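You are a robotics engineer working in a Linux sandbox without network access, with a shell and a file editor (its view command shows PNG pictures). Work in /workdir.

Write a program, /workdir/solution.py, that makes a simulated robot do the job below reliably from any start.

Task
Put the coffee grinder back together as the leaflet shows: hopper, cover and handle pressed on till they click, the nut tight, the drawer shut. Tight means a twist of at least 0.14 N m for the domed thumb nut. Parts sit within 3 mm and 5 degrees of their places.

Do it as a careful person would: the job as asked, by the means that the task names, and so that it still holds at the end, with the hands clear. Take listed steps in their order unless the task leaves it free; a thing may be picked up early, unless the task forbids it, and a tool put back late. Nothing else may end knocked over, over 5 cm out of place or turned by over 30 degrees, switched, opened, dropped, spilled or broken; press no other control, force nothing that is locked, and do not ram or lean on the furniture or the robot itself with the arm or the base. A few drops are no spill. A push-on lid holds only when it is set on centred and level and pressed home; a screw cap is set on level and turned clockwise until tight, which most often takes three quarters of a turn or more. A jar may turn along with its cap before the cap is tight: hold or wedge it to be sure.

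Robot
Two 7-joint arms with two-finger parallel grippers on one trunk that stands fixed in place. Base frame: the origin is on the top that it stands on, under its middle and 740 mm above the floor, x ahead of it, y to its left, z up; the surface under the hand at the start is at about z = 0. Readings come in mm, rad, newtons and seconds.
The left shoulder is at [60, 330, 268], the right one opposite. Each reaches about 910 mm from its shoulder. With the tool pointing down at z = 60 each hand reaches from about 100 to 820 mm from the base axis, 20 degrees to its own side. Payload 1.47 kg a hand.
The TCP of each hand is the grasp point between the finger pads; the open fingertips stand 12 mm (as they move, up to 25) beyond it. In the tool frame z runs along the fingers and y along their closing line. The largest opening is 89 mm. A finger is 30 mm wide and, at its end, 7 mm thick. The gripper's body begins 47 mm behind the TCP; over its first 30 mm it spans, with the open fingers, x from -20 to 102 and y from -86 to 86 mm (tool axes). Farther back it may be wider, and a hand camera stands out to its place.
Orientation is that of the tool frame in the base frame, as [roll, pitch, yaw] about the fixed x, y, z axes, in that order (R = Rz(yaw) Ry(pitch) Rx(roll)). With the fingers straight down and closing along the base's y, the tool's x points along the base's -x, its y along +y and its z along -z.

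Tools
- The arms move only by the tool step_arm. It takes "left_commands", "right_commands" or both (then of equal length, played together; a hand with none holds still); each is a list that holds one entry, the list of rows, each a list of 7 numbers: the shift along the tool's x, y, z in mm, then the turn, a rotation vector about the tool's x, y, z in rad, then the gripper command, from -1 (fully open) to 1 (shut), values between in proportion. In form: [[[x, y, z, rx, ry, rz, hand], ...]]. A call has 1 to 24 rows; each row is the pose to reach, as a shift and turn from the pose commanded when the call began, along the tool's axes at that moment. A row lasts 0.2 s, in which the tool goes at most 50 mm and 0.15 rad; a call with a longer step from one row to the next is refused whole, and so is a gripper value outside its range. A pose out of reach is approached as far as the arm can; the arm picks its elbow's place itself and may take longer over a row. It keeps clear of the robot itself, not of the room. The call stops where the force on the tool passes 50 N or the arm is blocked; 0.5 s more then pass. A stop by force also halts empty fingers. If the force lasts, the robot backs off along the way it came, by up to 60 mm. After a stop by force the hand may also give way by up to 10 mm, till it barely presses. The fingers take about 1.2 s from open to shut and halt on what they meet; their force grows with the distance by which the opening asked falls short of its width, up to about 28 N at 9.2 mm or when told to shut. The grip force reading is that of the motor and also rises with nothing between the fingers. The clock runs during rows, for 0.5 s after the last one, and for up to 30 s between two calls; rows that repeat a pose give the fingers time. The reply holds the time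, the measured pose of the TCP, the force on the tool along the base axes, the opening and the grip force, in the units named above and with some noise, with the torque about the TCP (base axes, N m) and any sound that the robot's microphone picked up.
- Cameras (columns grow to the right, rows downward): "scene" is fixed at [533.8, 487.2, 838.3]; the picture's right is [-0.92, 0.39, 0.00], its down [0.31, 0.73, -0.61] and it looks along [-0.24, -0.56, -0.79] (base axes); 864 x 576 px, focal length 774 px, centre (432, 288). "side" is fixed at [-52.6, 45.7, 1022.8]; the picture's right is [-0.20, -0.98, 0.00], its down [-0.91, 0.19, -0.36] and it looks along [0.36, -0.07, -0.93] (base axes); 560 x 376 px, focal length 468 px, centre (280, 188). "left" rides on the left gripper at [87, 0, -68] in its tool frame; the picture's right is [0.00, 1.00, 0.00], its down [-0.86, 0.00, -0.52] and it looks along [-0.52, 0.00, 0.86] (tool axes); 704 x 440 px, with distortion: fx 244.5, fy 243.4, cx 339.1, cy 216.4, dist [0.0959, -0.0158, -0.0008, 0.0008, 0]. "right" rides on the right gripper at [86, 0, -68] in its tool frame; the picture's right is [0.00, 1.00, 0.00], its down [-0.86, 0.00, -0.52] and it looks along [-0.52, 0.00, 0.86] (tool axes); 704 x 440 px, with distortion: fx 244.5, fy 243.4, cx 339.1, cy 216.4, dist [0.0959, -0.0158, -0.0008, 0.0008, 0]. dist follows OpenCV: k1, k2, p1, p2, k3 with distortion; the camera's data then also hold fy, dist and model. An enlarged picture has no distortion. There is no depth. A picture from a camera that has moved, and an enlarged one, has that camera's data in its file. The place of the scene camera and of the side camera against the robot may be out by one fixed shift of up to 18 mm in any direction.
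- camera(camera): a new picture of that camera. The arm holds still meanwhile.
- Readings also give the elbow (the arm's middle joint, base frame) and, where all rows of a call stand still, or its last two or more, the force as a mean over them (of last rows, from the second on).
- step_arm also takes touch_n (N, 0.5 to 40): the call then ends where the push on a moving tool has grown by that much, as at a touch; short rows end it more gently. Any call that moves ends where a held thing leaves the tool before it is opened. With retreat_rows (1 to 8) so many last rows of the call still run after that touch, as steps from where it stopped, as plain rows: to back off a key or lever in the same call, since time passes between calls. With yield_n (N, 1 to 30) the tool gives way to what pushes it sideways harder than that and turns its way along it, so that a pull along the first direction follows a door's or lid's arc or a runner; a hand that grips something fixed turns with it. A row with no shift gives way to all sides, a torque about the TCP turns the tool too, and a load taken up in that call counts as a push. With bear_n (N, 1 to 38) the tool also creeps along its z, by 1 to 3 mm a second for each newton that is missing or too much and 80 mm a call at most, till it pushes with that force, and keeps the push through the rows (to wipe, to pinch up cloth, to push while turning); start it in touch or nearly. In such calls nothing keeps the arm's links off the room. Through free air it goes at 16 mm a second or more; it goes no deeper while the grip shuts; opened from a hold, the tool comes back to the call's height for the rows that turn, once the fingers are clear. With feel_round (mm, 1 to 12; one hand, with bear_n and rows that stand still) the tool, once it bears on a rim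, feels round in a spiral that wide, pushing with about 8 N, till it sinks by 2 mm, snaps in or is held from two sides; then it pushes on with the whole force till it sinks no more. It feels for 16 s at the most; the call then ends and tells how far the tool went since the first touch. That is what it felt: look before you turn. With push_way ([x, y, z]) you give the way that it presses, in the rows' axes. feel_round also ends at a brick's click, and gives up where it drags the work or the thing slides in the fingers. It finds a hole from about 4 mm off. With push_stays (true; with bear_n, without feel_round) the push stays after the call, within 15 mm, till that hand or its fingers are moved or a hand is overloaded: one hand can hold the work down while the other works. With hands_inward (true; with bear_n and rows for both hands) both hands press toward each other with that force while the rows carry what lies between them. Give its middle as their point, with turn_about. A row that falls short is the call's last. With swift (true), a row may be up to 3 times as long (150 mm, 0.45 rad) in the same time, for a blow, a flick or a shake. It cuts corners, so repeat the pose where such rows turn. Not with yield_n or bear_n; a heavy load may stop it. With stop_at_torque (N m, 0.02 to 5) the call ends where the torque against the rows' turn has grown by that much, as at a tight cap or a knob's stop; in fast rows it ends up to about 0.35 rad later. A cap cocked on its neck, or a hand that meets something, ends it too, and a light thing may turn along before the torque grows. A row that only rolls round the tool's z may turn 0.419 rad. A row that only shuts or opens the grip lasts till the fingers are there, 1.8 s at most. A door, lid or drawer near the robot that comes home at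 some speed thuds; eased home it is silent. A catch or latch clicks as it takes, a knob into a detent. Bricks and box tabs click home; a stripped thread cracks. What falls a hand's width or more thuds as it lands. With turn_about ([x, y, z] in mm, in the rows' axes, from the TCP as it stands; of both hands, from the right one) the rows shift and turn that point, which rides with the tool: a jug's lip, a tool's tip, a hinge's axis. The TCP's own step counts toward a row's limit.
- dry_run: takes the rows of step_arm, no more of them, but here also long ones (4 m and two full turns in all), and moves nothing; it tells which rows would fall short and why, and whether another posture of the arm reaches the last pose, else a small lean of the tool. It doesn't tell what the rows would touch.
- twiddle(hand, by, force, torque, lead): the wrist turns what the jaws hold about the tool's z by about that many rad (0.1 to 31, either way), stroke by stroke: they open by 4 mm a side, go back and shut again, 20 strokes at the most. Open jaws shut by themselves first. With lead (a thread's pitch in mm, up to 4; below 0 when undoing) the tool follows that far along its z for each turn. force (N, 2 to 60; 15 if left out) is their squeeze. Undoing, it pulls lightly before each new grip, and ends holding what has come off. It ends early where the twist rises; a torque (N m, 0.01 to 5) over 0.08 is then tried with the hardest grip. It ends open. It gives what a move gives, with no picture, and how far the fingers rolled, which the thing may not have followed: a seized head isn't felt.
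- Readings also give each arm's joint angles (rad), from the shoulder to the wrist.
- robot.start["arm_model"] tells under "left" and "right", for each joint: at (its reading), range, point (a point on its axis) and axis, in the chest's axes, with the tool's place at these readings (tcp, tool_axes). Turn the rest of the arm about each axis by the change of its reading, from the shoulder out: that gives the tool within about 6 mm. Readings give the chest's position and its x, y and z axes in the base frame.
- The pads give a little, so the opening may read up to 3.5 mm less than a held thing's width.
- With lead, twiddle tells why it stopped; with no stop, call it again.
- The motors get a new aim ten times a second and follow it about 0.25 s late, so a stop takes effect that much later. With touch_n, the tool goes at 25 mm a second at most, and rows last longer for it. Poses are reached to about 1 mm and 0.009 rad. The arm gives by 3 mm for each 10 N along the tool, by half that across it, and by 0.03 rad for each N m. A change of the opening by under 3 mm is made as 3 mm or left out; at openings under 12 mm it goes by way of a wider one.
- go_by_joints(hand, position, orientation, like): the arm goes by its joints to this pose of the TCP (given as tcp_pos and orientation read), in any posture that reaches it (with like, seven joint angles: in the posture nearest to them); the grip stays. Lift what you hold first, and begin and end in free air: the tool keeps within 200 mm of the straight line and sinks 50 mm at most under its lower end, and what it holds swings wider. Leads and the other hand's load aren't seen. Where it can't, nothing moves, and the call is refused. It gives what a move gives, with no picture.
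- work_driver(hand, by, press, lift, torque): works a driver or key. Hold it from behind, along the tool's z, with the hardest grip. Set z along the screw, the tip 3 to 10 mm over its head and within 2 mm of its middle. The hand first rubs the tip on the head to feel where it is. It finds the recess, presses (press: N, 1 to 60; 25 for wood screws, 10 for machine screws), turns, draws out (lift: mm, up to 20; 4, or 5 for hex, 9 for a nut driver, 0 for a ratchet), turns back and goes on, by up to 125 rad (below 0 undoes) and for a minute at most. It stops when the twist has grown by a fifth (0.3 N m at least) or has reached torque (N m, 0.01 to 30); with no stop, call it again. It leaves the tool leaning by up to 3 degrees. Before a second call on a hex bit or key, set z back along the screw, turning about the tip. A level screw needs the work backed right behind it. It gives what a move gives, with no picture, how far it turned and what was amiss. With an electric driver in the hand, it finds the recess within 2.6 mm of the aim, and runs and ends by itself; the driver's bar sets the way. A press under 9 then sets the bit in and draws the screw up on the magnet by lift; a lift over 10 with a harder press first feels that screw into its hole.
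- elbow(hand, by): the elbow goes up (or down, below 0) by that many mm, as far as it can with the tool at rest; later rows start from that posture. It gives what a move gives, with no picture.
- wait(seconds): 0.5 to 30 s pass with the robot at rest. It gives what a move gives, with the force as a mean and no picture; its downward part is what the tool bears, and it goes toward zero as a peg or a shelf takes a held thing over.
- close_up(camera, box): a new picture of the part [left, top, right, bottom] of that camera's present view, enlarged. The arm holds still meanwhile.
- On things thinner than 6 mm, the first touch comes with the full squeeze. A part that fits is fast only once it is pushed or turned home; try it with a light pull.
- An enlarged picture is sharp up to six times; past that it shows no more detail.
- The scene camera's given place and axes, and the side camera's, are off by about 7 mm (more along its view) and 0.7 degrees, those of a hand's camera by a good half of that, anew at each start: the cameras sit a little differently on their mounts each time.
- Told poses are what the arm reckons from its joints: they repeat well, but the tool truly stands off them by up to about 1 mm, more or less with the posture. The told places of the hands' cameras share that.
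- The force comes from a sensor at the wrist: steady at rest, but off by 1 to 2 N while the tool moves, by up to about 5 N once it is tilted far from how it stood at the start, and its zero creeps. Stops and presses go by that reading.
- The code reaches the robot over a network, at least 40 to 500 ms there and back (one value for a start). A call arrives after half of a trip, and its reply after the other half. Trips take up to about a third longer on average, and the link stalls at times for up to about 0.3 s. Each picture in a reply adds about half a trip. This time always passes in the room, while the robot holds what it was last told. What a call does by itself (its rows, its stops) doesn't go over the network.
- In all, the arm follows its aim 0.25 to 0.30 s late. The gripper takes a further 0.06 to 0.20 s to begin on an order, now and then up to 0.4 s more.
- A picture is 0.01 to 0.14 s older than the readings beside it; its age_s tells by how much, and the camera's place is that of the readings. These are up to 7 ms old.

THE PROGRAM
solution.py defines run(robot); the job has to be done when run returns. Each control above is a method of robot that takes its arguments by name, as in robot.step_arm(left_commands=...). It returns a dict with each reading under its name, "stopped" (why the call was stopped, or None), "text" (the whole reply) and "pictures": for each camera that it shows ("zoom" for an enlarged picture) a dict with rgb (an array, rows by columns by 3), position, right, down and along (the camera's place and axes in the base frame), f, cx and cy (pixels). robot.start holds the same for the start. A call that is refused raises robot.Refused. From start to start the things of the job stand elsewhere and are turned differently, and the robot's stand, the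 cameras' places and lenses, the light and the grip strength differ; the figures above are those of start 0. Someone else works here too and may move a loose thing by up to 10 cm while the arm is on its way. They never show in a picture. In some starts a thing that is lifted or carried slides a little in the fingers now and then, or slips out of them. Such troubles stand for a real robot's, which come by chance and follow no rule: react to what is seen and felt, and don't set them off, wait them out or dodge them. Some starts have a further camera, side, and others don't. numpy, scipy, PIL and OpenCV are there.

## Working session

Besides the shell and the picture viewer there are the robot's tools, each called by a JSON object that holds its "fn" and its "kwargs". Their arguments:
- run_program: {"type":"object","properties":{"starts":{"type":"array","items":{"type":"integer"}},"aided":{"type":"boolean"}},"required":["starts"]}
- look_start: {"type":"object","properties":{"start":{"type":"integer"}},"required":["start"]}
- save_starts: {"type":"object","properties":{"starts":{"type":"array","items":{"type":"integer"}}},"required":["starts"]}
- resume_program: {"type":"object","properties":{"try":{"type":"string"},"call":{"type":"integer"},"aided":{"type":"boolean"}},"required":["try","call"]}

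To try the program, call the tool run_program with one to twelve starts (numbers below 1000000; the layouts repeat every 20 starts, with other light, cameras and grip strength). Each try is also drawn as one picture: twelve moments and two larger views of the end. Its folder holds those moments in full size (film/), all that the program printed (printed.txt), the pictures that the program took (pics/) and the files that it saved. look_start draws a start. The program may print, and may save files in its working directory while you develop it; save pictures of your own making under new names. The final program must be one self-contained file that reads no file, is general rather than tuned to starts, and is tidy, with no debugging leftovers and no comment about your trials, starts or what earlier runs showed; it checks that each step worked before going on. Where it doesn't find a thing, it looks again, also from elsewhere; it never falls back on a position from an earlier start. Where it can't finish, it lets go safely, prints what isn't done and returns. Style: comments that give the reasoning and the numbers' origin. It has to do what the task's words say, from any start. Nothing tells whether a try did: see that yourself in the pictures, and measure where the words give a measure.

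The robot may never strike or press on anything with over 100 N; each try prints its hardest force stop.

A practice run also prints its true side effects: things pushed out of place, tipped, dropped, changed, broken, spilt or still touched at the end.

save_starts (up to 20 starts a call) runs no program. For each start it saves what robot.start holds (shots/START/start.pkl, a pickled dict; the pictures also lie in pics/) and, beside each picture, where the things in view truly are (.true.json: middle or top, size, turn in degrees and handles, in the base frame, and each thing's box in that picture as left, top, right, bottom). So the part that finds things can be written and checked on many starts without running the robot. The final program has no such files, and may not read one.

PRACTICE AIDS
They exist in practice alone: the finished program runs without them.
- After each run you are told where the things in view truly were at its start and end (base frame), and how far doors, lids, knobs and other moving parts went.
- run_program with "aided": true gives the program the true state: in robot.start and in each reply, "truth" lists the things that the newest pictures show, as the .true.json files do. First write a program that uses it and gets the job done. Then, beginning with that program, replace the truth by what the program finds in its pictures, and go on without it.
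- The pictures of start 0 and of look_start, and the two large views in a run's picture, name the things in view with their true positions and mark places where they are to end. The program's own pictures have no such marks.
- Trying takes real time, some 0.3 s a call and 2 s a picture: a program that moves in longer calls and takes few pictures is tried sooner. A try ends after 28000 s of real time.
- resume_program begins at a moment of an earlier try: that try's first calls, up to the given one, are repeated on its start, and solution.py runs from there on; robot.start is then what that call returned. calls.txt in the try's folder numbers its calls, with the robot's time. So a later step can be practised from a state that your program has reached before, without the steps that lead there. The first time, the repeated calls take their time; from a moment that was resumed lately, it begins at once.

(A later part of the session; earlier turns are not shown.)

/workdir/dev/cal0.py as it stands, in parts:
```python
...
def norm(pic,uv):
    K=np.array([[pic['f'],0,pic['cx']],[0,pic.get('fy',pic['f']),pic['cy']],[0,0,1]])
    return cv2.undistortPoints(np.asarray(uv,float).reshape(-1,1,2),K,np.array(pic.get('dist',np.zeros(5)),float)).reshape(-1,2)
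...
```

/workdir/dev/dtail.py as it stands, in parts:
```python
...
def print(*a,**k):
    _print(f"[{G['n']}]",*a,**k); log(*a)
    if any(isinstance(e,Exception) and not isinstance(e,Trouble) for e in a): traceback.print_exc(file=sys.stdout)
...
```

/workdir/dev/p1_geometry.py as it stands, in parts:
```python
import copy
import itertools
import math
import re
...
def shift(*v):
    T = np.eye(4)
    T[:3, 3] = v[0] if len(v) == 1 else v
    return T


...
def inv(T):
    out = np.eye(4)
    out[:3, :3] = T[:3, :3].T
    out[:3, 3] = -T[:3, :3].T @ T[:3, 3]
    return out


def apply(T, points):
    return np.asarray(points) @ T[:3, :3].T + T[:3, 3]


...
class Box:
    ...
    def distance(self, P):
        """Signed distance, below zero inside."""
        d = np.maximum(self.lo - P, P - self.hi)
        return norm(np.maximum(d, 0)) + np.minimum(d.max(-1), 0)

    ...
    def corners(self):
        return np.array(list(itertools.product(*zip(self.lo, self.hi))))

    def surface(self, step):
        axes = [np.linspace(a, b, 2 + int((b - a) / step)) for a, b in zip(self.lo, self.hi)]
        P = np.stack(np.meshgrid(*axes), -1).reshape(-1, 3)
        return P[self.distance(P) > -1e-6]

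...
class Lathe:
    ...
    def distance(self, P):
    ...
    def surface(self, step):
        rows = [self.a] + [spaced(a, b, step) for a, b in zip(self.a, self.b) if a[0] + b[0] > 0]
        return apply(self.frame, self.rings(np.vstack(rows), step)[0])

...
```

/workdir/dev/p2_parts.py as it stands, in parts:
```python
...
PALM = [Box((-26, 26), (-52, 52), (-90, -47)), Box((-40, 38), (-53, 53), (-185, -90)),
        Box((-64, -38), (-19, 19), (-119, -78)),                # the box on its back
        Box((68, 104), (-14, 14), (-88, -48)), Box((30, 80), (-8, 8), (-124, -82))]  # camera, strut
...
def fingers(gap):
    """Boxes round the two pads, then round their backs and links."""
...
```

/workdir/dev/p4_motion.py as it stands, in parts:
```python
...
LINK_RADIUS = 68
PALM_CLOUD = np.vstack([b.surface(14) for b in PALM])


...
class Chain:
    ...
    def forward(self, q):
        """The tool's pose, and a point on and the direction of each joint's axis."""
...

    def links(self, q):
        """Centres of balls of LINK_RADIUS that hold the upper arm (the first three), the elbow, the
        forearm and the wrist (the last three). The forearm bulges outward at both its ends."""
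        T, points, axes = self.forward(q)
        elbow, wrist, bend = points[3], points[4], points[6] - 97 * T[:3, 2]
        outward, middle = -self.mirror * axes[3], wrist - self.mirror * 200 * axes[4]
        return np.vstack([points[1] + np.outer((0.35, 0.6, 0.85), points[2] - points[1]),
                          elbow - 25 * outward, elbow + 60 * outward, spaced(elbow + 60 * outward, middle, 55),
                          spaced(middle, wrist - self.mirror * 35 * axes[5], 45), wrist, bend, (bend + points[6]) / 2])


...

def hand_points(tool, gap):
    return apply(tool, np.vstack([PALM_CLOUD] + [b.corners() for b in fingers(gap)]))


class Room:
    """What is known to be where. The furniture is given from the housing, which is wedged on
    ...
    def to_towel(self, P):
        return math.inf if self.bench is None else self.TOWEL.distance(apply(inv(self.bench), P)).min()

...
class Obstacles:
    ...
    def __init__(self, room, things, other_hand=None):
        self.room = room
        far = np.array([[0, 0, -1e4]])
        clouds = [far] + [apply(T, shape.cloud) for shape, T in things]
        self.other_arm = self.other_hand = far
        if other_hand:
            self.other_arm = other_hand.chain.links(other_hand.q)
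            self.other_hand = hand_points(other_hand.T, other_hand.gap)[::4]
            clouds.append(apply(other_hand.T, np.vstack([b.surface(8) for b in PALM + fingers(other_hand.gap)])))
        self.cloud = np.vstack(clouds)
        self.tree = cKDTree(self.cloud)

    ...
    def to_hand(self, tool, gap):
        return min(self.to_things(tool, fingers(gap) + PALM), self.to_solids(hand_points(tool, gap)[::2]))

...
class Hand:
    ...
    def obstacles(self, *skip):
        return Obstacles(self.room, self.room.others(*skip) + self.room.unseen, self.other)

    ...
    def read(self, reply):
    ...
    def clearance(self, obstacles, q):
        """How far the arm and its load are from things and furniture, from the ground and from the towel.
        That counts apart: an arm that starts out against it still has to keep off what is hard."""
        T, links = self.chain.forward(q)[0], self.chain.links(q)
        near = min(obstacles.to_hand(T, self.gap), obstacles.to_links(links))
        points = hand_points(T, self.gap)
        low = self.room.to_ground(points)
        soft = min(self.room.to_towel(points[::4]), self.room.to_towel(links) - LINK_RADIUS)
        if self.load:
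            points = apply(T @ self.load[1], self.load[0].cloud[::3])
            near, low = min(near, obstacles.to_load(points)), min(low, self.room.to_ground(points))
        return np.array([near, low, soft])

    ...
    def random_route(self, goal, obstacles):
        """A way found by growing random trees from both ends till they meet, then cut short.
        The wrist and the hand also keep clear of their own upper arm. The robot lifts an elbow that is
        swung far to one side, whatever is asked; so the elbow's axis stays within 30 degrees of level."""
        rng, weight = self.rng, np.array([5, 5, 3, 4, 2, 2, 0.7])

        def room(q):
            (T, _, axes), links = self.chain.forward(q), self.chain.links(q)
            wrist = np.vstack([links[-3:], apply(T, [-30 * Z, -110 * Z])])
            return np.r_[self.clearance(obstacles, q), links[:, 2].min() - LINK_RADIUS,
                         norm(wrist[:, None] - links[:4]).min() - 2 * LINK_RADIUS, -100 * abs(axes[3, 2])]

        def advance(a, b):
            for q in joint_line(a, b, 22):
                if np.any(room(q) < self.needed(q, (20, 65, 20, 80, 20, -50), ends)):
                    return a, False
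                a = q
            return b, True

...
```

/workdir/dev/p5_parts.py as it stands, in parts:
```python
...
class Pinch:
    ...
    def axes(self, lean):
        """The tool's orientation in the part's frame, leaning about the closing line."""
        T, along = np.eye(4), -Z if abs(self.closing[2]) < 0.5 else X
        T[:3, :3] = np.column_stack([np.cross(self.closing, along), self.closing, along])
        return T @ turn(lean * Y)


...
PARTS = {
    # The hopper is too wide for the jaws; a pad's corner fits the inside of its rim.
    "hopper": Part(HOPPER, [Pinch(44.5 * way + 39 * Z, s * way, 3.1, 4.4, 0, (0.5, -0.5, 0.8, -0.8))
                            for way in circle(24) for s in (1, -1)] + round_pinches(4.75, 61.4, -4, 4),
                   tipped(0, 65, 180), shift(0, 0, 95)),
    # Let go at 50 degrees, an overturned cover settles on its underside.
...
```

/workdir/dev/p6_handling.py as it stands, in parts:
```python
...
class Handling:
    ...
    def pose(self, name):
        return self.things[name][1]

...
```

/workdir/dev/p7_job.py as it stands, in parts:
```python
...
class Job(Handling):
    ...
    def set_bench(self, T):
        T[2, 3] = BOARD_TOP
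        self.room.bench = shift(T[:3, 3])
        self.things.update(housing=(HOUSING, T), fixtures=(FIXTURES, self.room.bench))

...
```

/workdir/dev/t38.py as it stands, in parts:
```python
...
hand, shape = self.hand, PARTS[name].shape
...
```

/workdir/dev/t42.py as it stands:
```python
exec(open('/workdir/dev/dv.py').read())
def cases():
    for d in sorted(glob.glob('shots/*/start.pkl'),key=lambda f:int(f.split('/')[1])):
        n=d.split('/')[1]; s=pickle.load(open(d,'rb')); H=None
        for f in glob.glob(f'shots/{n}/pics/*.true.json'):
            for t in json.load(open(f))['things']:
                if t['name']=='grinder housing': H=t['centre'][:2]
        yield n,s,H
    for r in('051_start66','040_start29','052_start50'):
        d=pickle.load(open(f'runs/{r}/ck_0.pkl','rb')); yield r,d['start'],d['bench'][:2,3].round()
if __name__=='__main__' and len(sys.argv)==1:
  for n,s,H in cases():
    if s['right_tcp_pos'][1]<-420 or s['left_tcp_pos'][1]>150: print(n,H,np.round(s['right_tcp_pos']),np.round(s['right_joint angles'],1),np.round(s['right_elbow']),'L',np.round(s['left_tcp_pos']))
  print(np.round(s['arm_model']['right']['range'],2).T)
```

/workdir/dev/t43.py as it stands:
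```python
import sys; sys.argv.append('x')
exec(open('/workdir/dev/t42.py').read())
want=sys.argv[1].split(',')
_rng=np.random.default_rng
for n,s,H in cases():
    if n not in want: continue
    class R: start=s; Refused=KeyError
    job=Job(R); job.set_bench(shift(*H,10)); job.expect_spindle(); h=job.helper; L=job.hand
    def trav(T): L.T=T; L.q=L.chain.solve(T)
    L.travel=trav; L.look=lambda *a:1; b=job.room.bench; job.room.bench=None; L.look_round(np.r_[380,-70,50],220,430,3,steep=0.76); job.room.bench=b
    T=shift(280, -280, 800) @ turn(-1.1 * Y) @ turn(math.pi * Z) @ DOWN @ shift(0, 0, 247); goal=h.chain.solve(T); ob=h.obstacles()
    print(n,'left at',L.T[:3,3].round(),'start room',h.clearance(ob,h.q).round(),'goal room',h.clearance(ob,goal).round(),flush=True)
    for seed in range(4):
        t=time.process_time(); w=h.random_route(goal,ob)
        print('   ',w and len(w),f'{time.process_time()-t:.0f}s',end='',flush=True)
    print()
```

{"fn": "run_program", "kwargs": {"starts": [29,1001,66,9,5,50], "aided": true}}

```text
start 29: the program ran to its end; ended at 63 s after 22 calls; force stops 0; side effects: none; picture: runs/058_start29/film.png
truly, at the start (base frame, mm): grounds drawer middle [212.0, -352.0, 28.0], turned -136.0 degrees; burr ring middle [172.0, 152.0, 16.0], turned -123.0 degrees; burr spindle middle [425.0, -230.0, 86.0], turned -90.0 degrees; knurled collar middle [425.0, -300.0, 20.0], turned -90.0 degrees; fibre washer middle [365.0, -300.0, 20.0], turned -90.0 degrees; grinder crank middle [312.0, -240.0, 22.0], turned 178.0 degrees; bean hopper middle [337.0, 167.0, 22.0], turned 28.0 degrees; hopper cover middle [183.0, -144.0, 29.0], turned -176.0 degrees; domed thumb nut middle [352.0, -394.0, 10.0], turned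 -146.0 degrees; crank handle middle [152.0, -60.0, 17.0], turned 53.0 degrees; blue hand towel middle [158.0, -538.0, 585.0], its own corners [[285.0, -536.0, 433.0], [48.0, -539.0, 445.0], [23.0, -544.0, 456.0], [293.0, -546.0, 461.0]], 6% lying open; grinder housing middle [370.0, -105.0, 58.0], turned -90.0 degrees; coffee grinder leaflet middle [585.0, -256.0, 133.0], turned -88.0 degrees; coffee grinder work board middle [315.0, -105.0, 21.0], turned -90.0 degrees
truly, at the end (base frame, mm): grounds drawer middle [212.0, -352.0, 28.0], turned -136.0 degrees; burr ring middle [172.0, 152.0, 16.0], turned -123.0 degrees; burr spindle middle [425.0, -230.0, 86.0], turned -90.0 degrees; knurled collar middle [425.0, -300.0, 20.0], turned -90.0 degrees; fibre washer middle [365.0, -300.0, 20.0], turned -90.0 degrees; grinder crank middle [312.0, -240.0, 22.0], turned 178.0 degrees; bean hopper middle [337.0, 167.0, 22.0], turned 28.0 degrees; hopper cover middle [183.0, -144.0, 29.0], turned -176.0 degrees; domed thumb nut middle [352.0, -394.0, 10.0], turned -146.0 degrees; crank handle middle [152.0, -60.0, 17.0], turned 53.0 degrees; grinder housing middle [370.0, -105.0, 58.0], turned -90.0 degrees; coffee grinder work board middle [315.0, -105.0, 21.0], turned -90.0 degrees; blue hand towel middle [158.0, -537.0, 585.0], its own corners [[285.0, -536.0, 433.0], [48.0, -530.0, 444.0], [23.0, -539.0, 456.0], [293.0, -546.0, 461.0]], 6% lying open
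[7 10s]  random route right 15
 [ 499.6 -278.8  687. ]

start 1001: the program ran to its end; ended at 49 s after 24 calls; force stops 0; side effects: none; picture: runs/058_start1001/film.png
truly, at the start (base frame, mm): grounds drawer middle [208.0, -316.0, 29.0], turned 177.0 degrees; burr ring middle [230.0, 183.0, 16.0], turned -176.0 degrees; burr spindle middle [425.0, -230.0, 86.0], turned -90.0 degrees; knurled collar middle [425.0, -300.0, 20.0], turned -90.0 degrees; fibre washer middle [365.0, -300.0, 20.0], turned -90.0 degrees; grinder crank middle [350.0, -332.0, 24.0], turned 124.0 degrees; bean hopper middle [202.0, -128.0, 32.0], turned -155.0 degrees; hopper cover middle [293.0, 65.0, 29.0], turned -90.0 degrees; domed thumb nut middle [432.0, -389.0, 10.0], turned 73.0 degrees; crank handle middle [175.0, 7.0, 27.0], turned 109.0 degrees; grinder housing middle [370.0, -105.0, 58.0], turned -90.0 degrees; coffee grinder work board middle [315.0, -105.0, 21.0], turned -90.0 degrees
truly, at the end (base frame, mm): grounds drawer middle [208.0, -316.0, 29.0], turned 177.0 degrees; burr ring middle [230.0, 183.0, 16.0], turned -176.0 degrees; burr spindle middle [425.0, -230.0, 86.0], turned -90.0 degrees; knurled collar middle [425.0, -300.0, 20.0], turned -90.0 degrees; fibre washer middle [365.0, -300.0, 20.0], turned -90.0 degrees; grinder crank middle [350.0, -332.0, 24.0], turned 124.0 degrees; bean hopper middle [202.0, -128.0, 32.0], turned -155.0 degrees; hopper cover middle [293.0, 65.0, 29.0], turned -90.0 degrees; domed thumb nut middle [432.0, -389.0, 10.0], turned 73.0 degrees; crank handle middle [175.0, 7.0, 27.0], turned 109.0 degrees; grinder housing middle [370.0, -105.0, 58.0], turned -90.0 degrees; coffee grinder leaflet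 middle [588.0, -262.0, 133.0], turned -91.0 degrees; coffee grinder work board middle [315.0, -105.0, 21.0], turned -90.0 degrees
[6 9s]  random route right 21
[20 42s]   swing off right 71 [-0.81 -1.34 -0.26  1.51 -0.39  0.75  0.88] [-1.08 -1.26 -0.4   1.53  0.1   0.71  0.6 ] [ 21.81 763.41 226.35] [ -4.29 763.5  233.3 ]
[20 42s]  random route right 4
 [ 498.9 -279.8  687.2]

start 66: the program ran to its end; ended at 72 s after 23 calls; force stops 1, the hardest at 64 N; side effects: none; picture: runs/058_start66/film.png
truly, at the start (base frame, mm): grounds drawer middle [256.0, -319.0, 29.0], turned 98.0 degrees; burr ring middle [173.0, 72.0, 26.0], turned 12.0 degrees; burr spindle middle [425.0, -230.0, 86.0], turned -90.0 degrees; knurled collar middle [425.0, -300.0, 20.0], turned -90.0 degrees; fibre washer middle [365.0, -300.0, 20.0], turned -90.0 degrees; grinder crank middle [397.0, -364.0, 12.0], turned -169.0 degrees; bean hopper middle [425.0, 26.0, 32.0], turned 165.0 degrees; hopper cover middle [293.0, 65.0, 29.0], turned -90.0 degrees; domed thumb nut middle [370.0, -230.0, 20.0], turned -90.0 degrees; crank handle middle [236.0, 163.0, 17.0], turned 17.0 degrees; grinder housing middle [370.0, -105.0, 58.0], turned -90.0 degrees; coffee grinder work board middle [315.0, -105.0, 21.0], turned -90.0 degrees; coffee grinder leaflet middle [586.0, -257.0, 133.0], turned -91.0 degrees
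truly, at the end (base frame, mm): grounds drawer middle [256.0, -319.0, 29.0], turned 98.0 degrees; burr ring middle [173.0, 72.0, 26.0], turned 12.0 degrees; burr spindle middle [425.0, -230.0, 86.0], turned -90.0 degrees; knurled collar middle [425.0, -300.0, 20.0], turned -90.0 degrees; fibre washer middle [365.0, -300.0, 20.0], turned -90.0 degrees; grinder crank middle [397.0, -364.0, 12.0], turned -169.0 degrees; bean hopper middle [425.0, 26.0, 32.0], turned 165.0 degrees; hopper cover middle [293.0, 65.0, 29.0], turned -90.0 degrees; domed thumb nut middle [370.0, -230.0, 20.0], turned -90.0 degrees; crank handle middle [236.0, 163.0, 17.0], turned 17.0 degrees; blue hand towel middle [158.0, -537.0, 585.0], its own corners [[285.0, -536.0, 433.0], [49.0, -530.0, 444.0], [23.0, -539.0, 455.0], [293.0, -546.0, 461.0]], 6% lying open; grinder housing middle [370.0, -105.0, 58.0], turned -90.0 degrees; coffee grinder leaflet middle [586.0, -257.0, 133.0], turned -91.0 degrees; coffee grinder work board middle [315.0, -105.0, 21.0], turned -90.0 degrees
stopped (right hand): the force on the tool passed its limit at 64 N (the readings are from after the stop); the commanded pose is now the measured one [-0.66 -1.38  0.07  2.15 -0.6   1.02 -0.04]
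[6 11s]  random route right 19
[23 72s] STOP go_by_joints stopped (right hand): the force on the tool passed its limit at 64 N (the readings are from after the stop); the commanded pose is now the measured one
 [ 133.2 -467.6  720.3]

start 9: the program ran to its end; ended at 86 s after 32 calls; force stops 0; side effects: none; picture: runs/058_start9/film.png
truly, at the start (base frame, mm): grounds drawer middle [212.0, -352.0, 28.0], turned -136.0 degrees; burr ring middle [172.0, 152.0, 16.0], turned -123.0 degrees; burr spindle middle [425.0, -230.0, 86.0], turned -90.0 degrees; knurled collar middle [425.0, -300.0, 20.0], turned -90.0 degrees; fibre washer middle [365.0, -300.0, 20.0], turned -90.0 degrees; grinder crank middle [312.0, -240.0, 22.0], turned 178.0 degrees; bean hopper middle [337.0, 167.0, 22.0], turned 28.0 degrees; hopper cover middle [183.0, -144.0, 29.0], turned -176.0 degrees; domed thumb nut middle [352.0, -394.0, 10.0], turned -146.0 degrees; crank handle middle [152.0, -60.0, 17.0], turned 53.0 degrees; grinder housing middle [370.0, -105.0, 58.0], turned -90.0 degrees; blue hand towel middle [158.0, -537.0, 585.0], its own corners [[285.0, -536.0, 433.0], [48.0, -530.0, 444.0], [23.0, -539.0, 456.0], [293.0, -546.0, 461.0]], 6% lying open; coffee grinder work board middle [315.0, -105.0, 21.0], turned -90.0 degrees; coffee grinder leaflet middle [585.0, -256.0, 133.0], turned -88.0 degrees
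truly, at the end (base frame, mm): grounds drawer middle [212.0, -352.0, 28.0], turned -136.0 degrees; burr ring middle [172.0, 152.0, 16.0], turned -123.0 degrees; burr spindle middle [425.0, -230.0, 86.0], turned -90.0 degrees; knurled collar middle [425.0, -300.0, 20.0], turned -90.0 degrees; fibre washer middle [365.0, -300.0, 20.0], turned -90.0 degrees; grinder crank middle [312.0, -240.0, 22.0], turned 178.0 degrees; bean hopper middle [337.0, 167.0, 22.0], turned 28.0 degrees; hopper cover middle [183.0, -144.0, 29.0], turned -176.0 degrees; domed thumb nut middle [352.0, -394.0, 10.0], turned -146.0 degrees; crank handle middle [152.0, -60.0, 17.0], turned 53.0 degrees; grinder housing middle [370.0, -105.0, 58.0], turned -90.0 degrees; coffee grinder leaflet middle [585.0, -256.0, 133.0], turned -88.0 degrees; coffee grinder work board middle [315.0, -105.0, 21.0], turned -90.0 degrees; jar carrier work board middle [500.0, -5.0, 1022.0], turned -90.0 degrees; blue hand towel middle [158.0, -537.0, 585.0], its own corners [[285.0, -536.0, 433.0], [48.0, -530.0, 444.0], [23.0, -540.0, 456.0], [293.0, -547.0, 461.0]], 6% lying open
[7 11s]  random route right 31
[16 45s]   swing off right 36 [-0.93 -0.76 -0.7   2.12  1.62  0.04 -0.21] [-1.08 -0.68 -0.64  2.12  1.66  0.16 -0.17] [ 29.18 497.2   20.26] [ 30.   497.89  18.22]
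[16 45s]  random route right 20
[26 74s]   swing off right 30 [-0.91 -1.06 -0.54  1.31  0.49  1.59  0.  ] [-1.03 -1.   -0.61  1.31  0.64  1.64 -0.08] [ 30.   755.06 150.14] [ 30.   754.18 150.2 ]
[27 76s]   swing off right 128 [-0.83 -1.29 -0.53  1.5  -0.06  1.76  0.09] [-1.27 -0.98 -0.78  1.49  0.4   1.84 -0.3 ] [ 23.75 617.76 158.53] [ 16.04 618.57 157.11]
[27 76s]  random route right 5
 [ 498.9 -280.3  688.2]

start 5: the program ran to its end; ended at 31 s after 14 calls; force stops 1, the hardest at 88 N; side effects: none; picture: runs/058_start5/film.png
truly, at the start (base frame, mm): grounds drawer middle [229.0, -83.0, 29.0], turned 94.0 degrees; burr ring middle [307.0, 210.0, 16.0], turned -54.0 degrees; burr spindle middle [475.0, -180.0, 86.0], turned -90.0 degrees; knurled collar middle [475.0, -250.0, 20.0], turned -90.0 degrees; fibre washer middle [415.0, -250.0, 20.0], turned -90.0 degrees; grinder crank middle [373.0, -245.0, 30.0], turned 43.0 degrees; bean hopper middle [486.0, 88.0, 32.0], turned 23.0 degrees; hopper cover middle [280.0, 81.0, 29.0], turned -180.0 degrees; domed thumb nut middle [429.0, -333.0, 10.0], turned -153.0 degrees; crank handle middle [424.0, 217.0, 17.0], turned 49.0 degrees; blue hand towel middle [208.0, -487.0, 585.0], its own corners [[335.0, -486.0, 433.0], [100.0, -479.0, 443.0], [70.0, -503.0, 455.0], [343.0, -496.0, 461.0]], 7% lying open; grinder housing middle [420.0, -55.0, 58.0], turned -90.0 degrees; coffee grinder work board middle [365.0, -55.0, 21.0], turned -90.0 degrees; coffee grinder leaflet middle [635.0, -218.0, 133.0], turned -91.0 degrees
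truly, at the end (base frame, mm): grounds drawer middle [229.0, -83.0, 29.0], turned 94.0 degrees; burr ring middle [307.0, 210.0, 16.0], turned -54.0 degrees; burr spindle middle [475.0, -180.0, 86.0], turned -90.0 degrees; knurled collar middle [475.0, -250.0, 20.0], turned -90.0 degrees; fibre washer middle [415.0, -250.0, 20.0], turned -90.0 degrees; grinder crank middle [373.0, -245.0, 30.0], turned 43.0 degrees; bean hopper middle [486.0, 88.0, 32.0], turned 23.0 degrees; hopper cover middle [280.0, 81.0, 29.0], turned -180.0 degrees; domed thumb nut middle [429.0, -333.0, 10.0], turned -153.0 degrees; crank handle middle [424.0, 217.0, 17.0], turned 49.0 degrees; blue hand towel middle [208.0, -487.0, 585.0], its own corners [[335.0, -486.0, 433.0], [100.0, -479.0, 443.0], [70.0, -503.0, 455.0], [343.0, -496.0, 461.0]], 7% lying open; grinder housing middle [420.0, -55.0, 58.0], turned -90.0 degrees; coffee grinder leaflet middle [635.0, -218.0, 133.0], turned -91.0 degrees; coffee grinder work board middle [365.0, -55.0, 21.0], turned -90.0 degrees
stopped (right hand): the force on the tool passed its limit at 88 N (the readings are from after the stop); the commanded pose is now the measured one [-0.26 -1.06  0.18  1.74 -0.65  1.43 -1.39]
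[6 9s]  random route right 7
[8 16s]   swing off right 117 [ 0.52 -1.9  -0.3   1.7  -1.45  2.99 -2.36] [ 0.12 -1.69 -0.74  1.74 -1.22  2.58 -2.53] [ 30.   258.12 166.07] [ 30.   257.75 172.36]
[8 16s]  random route right 9
[9 19s]   swing off right 145 [-0.   -1.75 -0.58  2.05 -1.14  2.46 -2.46] [-0.41 -1.42 -0.83  2.1  -0.94  2.04 -2.71] [ 30.   297.91 172.12] [ 30.   298.09 171.33]
[9 19s]  random route right 6
[14 31s] STOP go_by_joints stopped (right hand): the force on the tool passed its limit at 88 N (the readings are from after the stop); the commanded pose is now the measured one
 [ 186.9 -417.7  756.8]

start 50: the program ran to its end; ended at 33 s after 14 calls; force stops 0; side effects: none; picture: runs/058_start50/film.png
truly, at the start (base frame, mm): grounds drawer middle [279.0, -308.0, 27.0], turned 50.0 degrees; burr ring middle [217.0, -71.0, 26.0], turned 1.0 degrees; burr spindle middle [475.0, -180.0, 86.0], turned -90.0 degrees; knurled collar middle [475.0, -250.0, 20.0], turned -90.0 degrees; fibre washer middle [415.0, -250.0, 20.0], turned -90.0 degrees; grinder crank middle [394.0, -149.0, 22.0], turned 10.0 degrees; bean hopper middle [522.0, 113.0, 30.0], turned -130.0 degrees; hopper cover middle [274.0, 47.0, 29.0], turned 81.0 degrees; domed thumb nut middle [439.0, -303.0, 10.0], turned 36.0 degrees; crank handle middle [327.0, 225.0, 17.0], turned 42.0 degrees; blue hand towel middle [208.0, -487.0, 585.0], its own corners [[335.0, -486.0, 433.0], [98.0, -479.0, 444.0], [73.0, -490.0, 456.0], [343.0, -497.0, 461.0]], 6% lying open; grinder housing middle [420.0, -55.0, 58.0], turned -90.0 degrees; coffee grinder work board middle [365.0, -55.0, 21.0], turned -90.0 degrees; coffee grinder leaflet middle [628.0, -218.0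, 133.0], turned -90.0 degrees
truly, at the end (base frame, mm): grounds drawer middle [279.0, -308.0, 27.0], turned 50.0 degrees; burr ring middle [217.0, -71.0, 26.0], turned 1.0 degrees; burr spindle middle [475.0, -180.0, 86.0], turned -90.0 degrees; knurled collar middle [475.0, -250.0, 20.0], turned -90.0 degrees; fibre washer middle [415.0, -250.0, 20.0], turned -90.0 degrees; grinder crank middle [394.0, -149.0, 22.0], turned 10.0 degrees; bean hopper middle [522.0, 113.0, 30.0], turned -130.0 degrees; hopper cover middle [274.0, 47.0, 29.0], turned 81.0 degrees; domed thumb nut middle [439.0, -303.0, 10.0], turned 36.0 degrees; crank handle middle [327.0, 225.0, 17.0], turned 42.0 degrees; blue hand towel middle [208.0, -487.0, 585.0], its own corners [[335.0, -486.0, 433.0], [98.0, -479.0, 444.0], [74.0, -490.0, 455.0], [343.0, -496.0, 461.0]], 6% lying open; grinder housing middle [420.0, -55.0, 58.0], turned -90.0 degrees; coffee grinder work board middle [365.0, -55.0, 21.0], turned -90.0 degrees
stopped (right hand): the arm was blocked (hand on something outside); the commanded pose is now the measured one [-0.38 -1.25 -0.67  2.12 -0.24  1.45 -2.79]
[8 11s]  random route right 11
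[11 22s]   swing off right 196 [ 0.7  -1.62 -0.47  1.79 -1.18  2.04 -2.62] [ 0.11 -1.15 -0.86  1.86 -0.62  1.49 -2.98] [ 30.   421.34 131.48] [ 30.   421.04 116.82]
[11 22s]  random route right 11
[12 30s]   swing off right 28 [-0.18 -1.39 -0.64  2.1  -0.41  1.53 -2.62] [-0.27 -1.33 -0.66  2.11 -0.34  1.49 -2.69] [ 30.   434.59  38.7 ] [ 30.   434.76  38.61]
[13 32s] STOP go_by_joints stopped (right hand): the arm was blocked (hand on something outside); the commanded pose is now the measured one
 [  95.  -628.1  479.1]
```

```bash
cd /workdir; cat > dev/t52.py <<'E'
exec(open('/workdir/dev/dv.py').read())
s=pickle.load(open('shots/1001/start.pkl','rb'))
class R: start=s; Refused=KeyError
for H,q in (((370,-105),[-0.66,-1.38,0.07,2.15,-0.6,1.02,-0.04]),((420,-55),[-0.26,-1.06,0.18,1.74,-0.65,1.43,-1.39]),((420,-55),[-0.38,-1.25,-0.67,2.12,-0.24,1.45,-2.79])):
    job=Job(R); job.set_bench(shift(*H,10)); h=job.helper; q=np.array(q); T=h.chain.forward(q)[0]
    P=apply(inv(job.room.bench),hand_points(T,89))
    print(T[:3,3].round(),T[:3,2],h.clearance(h.obstacles(),q))
    for b in Room.FURNITURE[:5]+[Room.TOWEL]:
        d=b.distance(P); print('   ',round(d.min()),P[d.argmin()].round(), apply(inv(T)@job.room.bench,P[d.argmin()]).round())
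E
python3 dev/t52.py; tail -4 runs/058_start66/calls.txt;  tail -7 runs/058_start5/calls.txt; tail -7 runs/058_start50/calls.txt
python3 - <<'E'
import cv2,numpy as np
ims=[cv2.imread(f'/workdir/runs/058_start{n}/film.png')[600:] for n in(66,5,50)]
cv2.imwrite('/tmp/a.jpg',np.vstack(ims))
E
```

```text
[ 133. -467.  722.] [ 0.4  -0.91 -0.08] [ 29.44 660.3   51.2 ]
    -2 [-260. -388.  745.] [15. 45. 12.]
    467 [-182. -288.  680.] [  8. -87. -43.]
    129 [-234. -274.  816.] [104.  14. -88.]
    788 [-288. -178.  666.] [ -40.  -53. -185.]
    15 [-279. -395.  723.] [-15.  51.  12.]
    17 [-279. -395.  723.] [-15.  51.  12.]
[ 189. -419.  756.] [ 0.58 -0.76 -0.29] [ 26.19 688.98  56.12]
    -3 [-258. -383.  702.] [-15. -51.  12.]
    467 [-182. -260.  736.] [104.  14. -48.]
    84 [-341. -249.  861.] [ -40.   53. -185.]
    844 [-218. -230.  723.] [104. -14. -88.]
    27 [-258. -383.  702.] [-15. -51.  12.]
    27 [-258. -383.  702.] [-15. -51.  12.]
[  95. -629.  477.] [ 0.67 -0.2  -0.72] [ 25.31 433.36  38.58]
    106 [-292. -527.  546.] [  8.  87. -43.]
    579 [-281. -546.  494.] [ 9. 58.  5.]
    330 [-405. -555.  646.] [ -40.   53. -185.]
    926 [-361. -464.  470.] [104.  14. -48.]
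    86 [-415. -483.  616.] [  38.   53. -185.]
    18 [-361. -464.  470.] [104.  14. -48.]
20 66.5 s go_by_joints
21 67.8 s go_by_joints
22 70.1 s go_by_joints
23 71.6 s go_by_joints
8 16.2 s go_by_joints
9 19.3 s go_by_joints
10 24.6 s go_by_joints
11 26.7 s go_by_joints
12 28.2 s go_by_joints
13 29.7 s go_by_joints
14 31.1 s go_by_joints
8 10.9 s close_up
9 18.8 s go_by_joints
10 20.3 s go_by_joints
11 22.4 s go_by_joints
12 30.5 s go_by_joints
13 31.9 s go_by_joints
14 33.2 s go_by_joints
```

View /tmp/a.jpg

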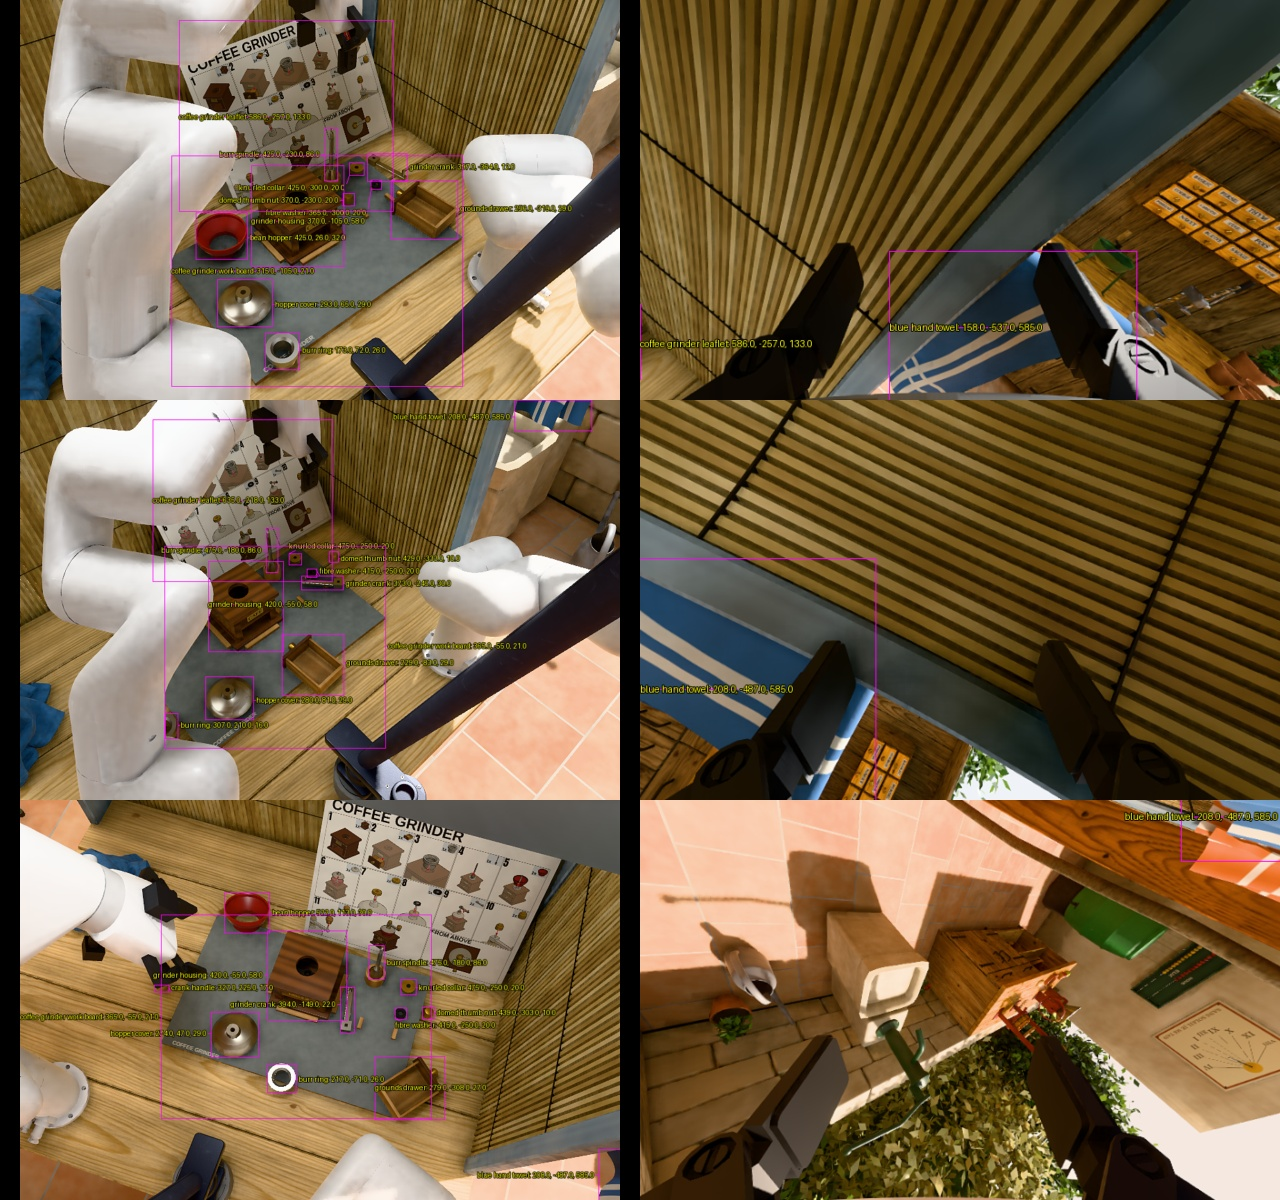

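```bash
cd /workdir; grep -n "hand_points\|PALM_CLOUD\|\[::[0-9]\]" dev/p[1-7]*.py | cut -c1-170; python3 - <<'E'
def sub(f,a,b):
    s=open(f).read(); assert s.count(a)==1,(f,a,s.count(a)); open(f,'w').write(s.replace(a,b))
f='dev/p4_motion.py'
sub(f,'''PALM_CLOUD = np.vstack([b.surface(14) for b in PALM])
''','')
sub(f,'''def hand_points(tool, gap):
    return apply(tool, np.vstack([PALM_CLOUD] + [b.corners() for b in fingers(gap)]))
''','''@functools.lru_cache(None)
def hand_cloud(gap):
    return np.vstack([box.surface(22) for box in PALM + fingers(gap)])


def hand_points(tool, gap):
    return apply(tool, hand_cloud(round(gap, 1)))
''')
sub(f,'hand_points(other_hand.T, other_hand.gap)[::4]','hand_points(other_hand.T, other_hand.gap)')
sub(f,'hand_points(tool, gap)[::2]','hand_points(tool, gap)')
sub(f,'to_towel(points[::4])','to_towel(points)')
sub('dev/p1_geometry.py','import itertools\n','import functools\nimport itertools\n')
E
python3 - <<'E'
exec(open('/workdir/dev/dv.py').read())
print(len(hand_cloud(89.)),len(np.vstack([b.surface(14) for b in PALM])))
for n,p in PARTS.items():
    c=p.shape.cloud
    print(n,len(c),[round(float(cKDTree(c[::k]).query(c)[0].max()),1) for k in(3,12)],end='; ')
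E
python3 dev/t52.py | grep -v "^  "
```

```text
dev/p4_motion.py:9:PALM_CLOUD = np.vstack([b.surface(14) for b in PALM])
dev/p4_motion.py:98:def hand_points(tool, gap):
dev/p4_motion.py:99:    return apply(tool, np.vstack([PALM_CLOUD] + [b.corners() for b in fingers(gap)]))
dev/p4_motion.py:177:            self.other_hand = hand_points(other_hand.T, other_hand.gap)[::4]
dev/p4_motion.py:198:        return min(self.to_things(tool, fingers(gap) + PALM), self.to_solids(hand_points(tool, gap)[::2]))
dev/p4_motion.py:201:        return min(self.tree.query(P, distance_upper_bound=50)[0].min(), self.to_solids(P[::4]), 50)
dev/p4_motion.py:291:        points = hand_points(T, self.gap)
dev/p4_motion.py:293:        soft = min(self.room.to_towel(points[::4]), self.room.to_towel(links) - LINK_RADIUS)
dev/p4_motion.py:295:            points = apply(T @ self.load[1], self.load[0].cloud[::3])
dev/p4_motion.py:303:        if q is None or self.room.to_ground(hand_points(tool, gap)) < 0.3:
dev/p4_motion.py:338:                                 for q in steps[2::4] + steps[::4] + steps[1::2])
dev/p5_parts.py:81:        lowest = min(hand_points(T @ grip.pose, min(gap, WIDEST))[:, 2].min() for gap in (grip.width, grip.width + 12))
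dev/p6_handling.py:87:                points = apply(match.pose, shape.cloud[::5])
dev/p6_handling.py:195:                if grip.cost > 20 or self.room.to_ground(hand_points(tool, grip.width)) < 0.3:
dev/p6_handling.py:330:            for yaw in YAWS[::2]:
dev/p6_handling.py:333:                    if taken.to_load(apply(goal, part.shape.cloud[::3])) < 10:
432 622
hopper 3694 [4.2, 10.0]; cover 3544 [3.4, 10.5]; drawer 5440 [3.1, 12.8]; spindle 1134 [3.6, 9.4]; ring 1997 [2.9, 8.8]; crank 1004 [4.7, 10.0]; collar 436 [3.0, 9.1]; handle 705 [3.5, 9.2]; washer 280 [2.5, 5.8]; nut 445 [2.9, 7.5]; [ 133. -467.  722.] [ 0.4  -0.91 -0.08] [ -2.42 660.3   17.12]
[ 189. -419.  756.] [ 0.58 -0.76 -0.29] [ -3.04 688.98  26.96]
[  95. -629.  477.] [ 0.67 -0.2  -0.72] [ 25.31 433.36  18.15]
```

```bash
cd /workdir; export OMP_NUM_THREADS=1 OPENBLAS_NUM_THREADS=1; python3 - <<'E'
def sub(f,a,b):
    s=open(f).read(); assert s.count(a)==1,(f,a,s.count(a)); open(f,'w').write(s.replace(a,b))
f='dev/p4_motion.py'
sub(f,'''        The wrist and the hand also keep clear of their own upper arm. The robot lifts an elbow that is
        swung far to one side, whatever is asked; so the elbow's axis stays within 30 degrees of level."""
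''','''        The wrist and the hand also keep clear of their own upper arm. The robot lifts an elbow that
        droops by much more than 45 mm, whatever is asked, so the way does without such postures."""
''')
sub(f,'''            (T, _, axes), links = self.chain.forward(q), self.chain.links(q)
''','''            T, links = self.chain.forward(q)[0], self.chain.links(q)
''')
sub(f,'-100 * abs(axes[3, 2])]','-self.chain.droop(q) / 3]')
sub(f,'(20, 65, 20, 80, 20, -50)','(20, 65, 20, 80, 20, -15)')
sub(f,'''    def links(self, q):
''','''    def droop(self, q):
        """How much higher the elbow could be held with the tool in the same pose."""
        shoulder, elbow, wrist = self.forward(q)[1][1::2]
        line = (wrist - shoulder) / norm(wrist - shoulder)
        out = np.cross(line, np.cross(elbow - shoulder, line))
        return norm(out) * norm(line[:2]) - out[2]

    def links(self, q):
''')
s=open('dev/t43.py').read().replace("for seed in range(4)","for seed in range(3)").replace("h.clearance(ob,h.q).round(),","h.clearance(ob,h.q).round(),round(h.chain.droop(h.q)),"); open('dev/t43.py','w').write(s)
E
(timeout 560 python3 dev/t43.py 2,5,9,15 > /tmp/a.txt 2>&1 &) ; timeout 560 python3 dev/t43.py 1001,051_start66,040_start29,052_start50; cat /tmp/a.txt
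```

```text
1001 left at [ 379. -176.  367.] start room [  2. 364. -70.] 2 goal room [ 29. 656.  90.]
    None 42s    24 28s    None 40s
051_start66 left at [ 380. -177.  366.] start room [ -8. 255.  19.] 47 goal room [ 29. 656.  91.]
    None 40s    None 46s    None 45s
040_start29 left at [298.  73. 363.] start room [ 16. 325. -72.] 4 goal room [ 30. 656.  90.]
    18 52s    None 55s    None 59s
052_start50 left at [296.  73. 363.] start room [ 28. 299.  21.] 250 goal room [ 30. 656.  76.]
    None 56s2 left at [ 380. -177.  366.] start room [ 15. 296.   8.] 223 goal room [ 29. 656.  77.]
    31 30s    None 39s    None 41s
5 left at [ 382. -176.  366.] start room [ 22. 340.  -2.] 208 goal room [ 29. 656.  77.]
    None 41s    None 47s    None 45s
9 left at [ 471. -123.  366.] start room [ 30. 255. -37.] 71 goal room [ 30. 656.  90.]
    None 49s    None 48s    None 49s
15 left at [ 380. -178.  367.] start room [ 23. 331.   8.] 217 goal room [ 28. 656.  77.]
    None 47s
```

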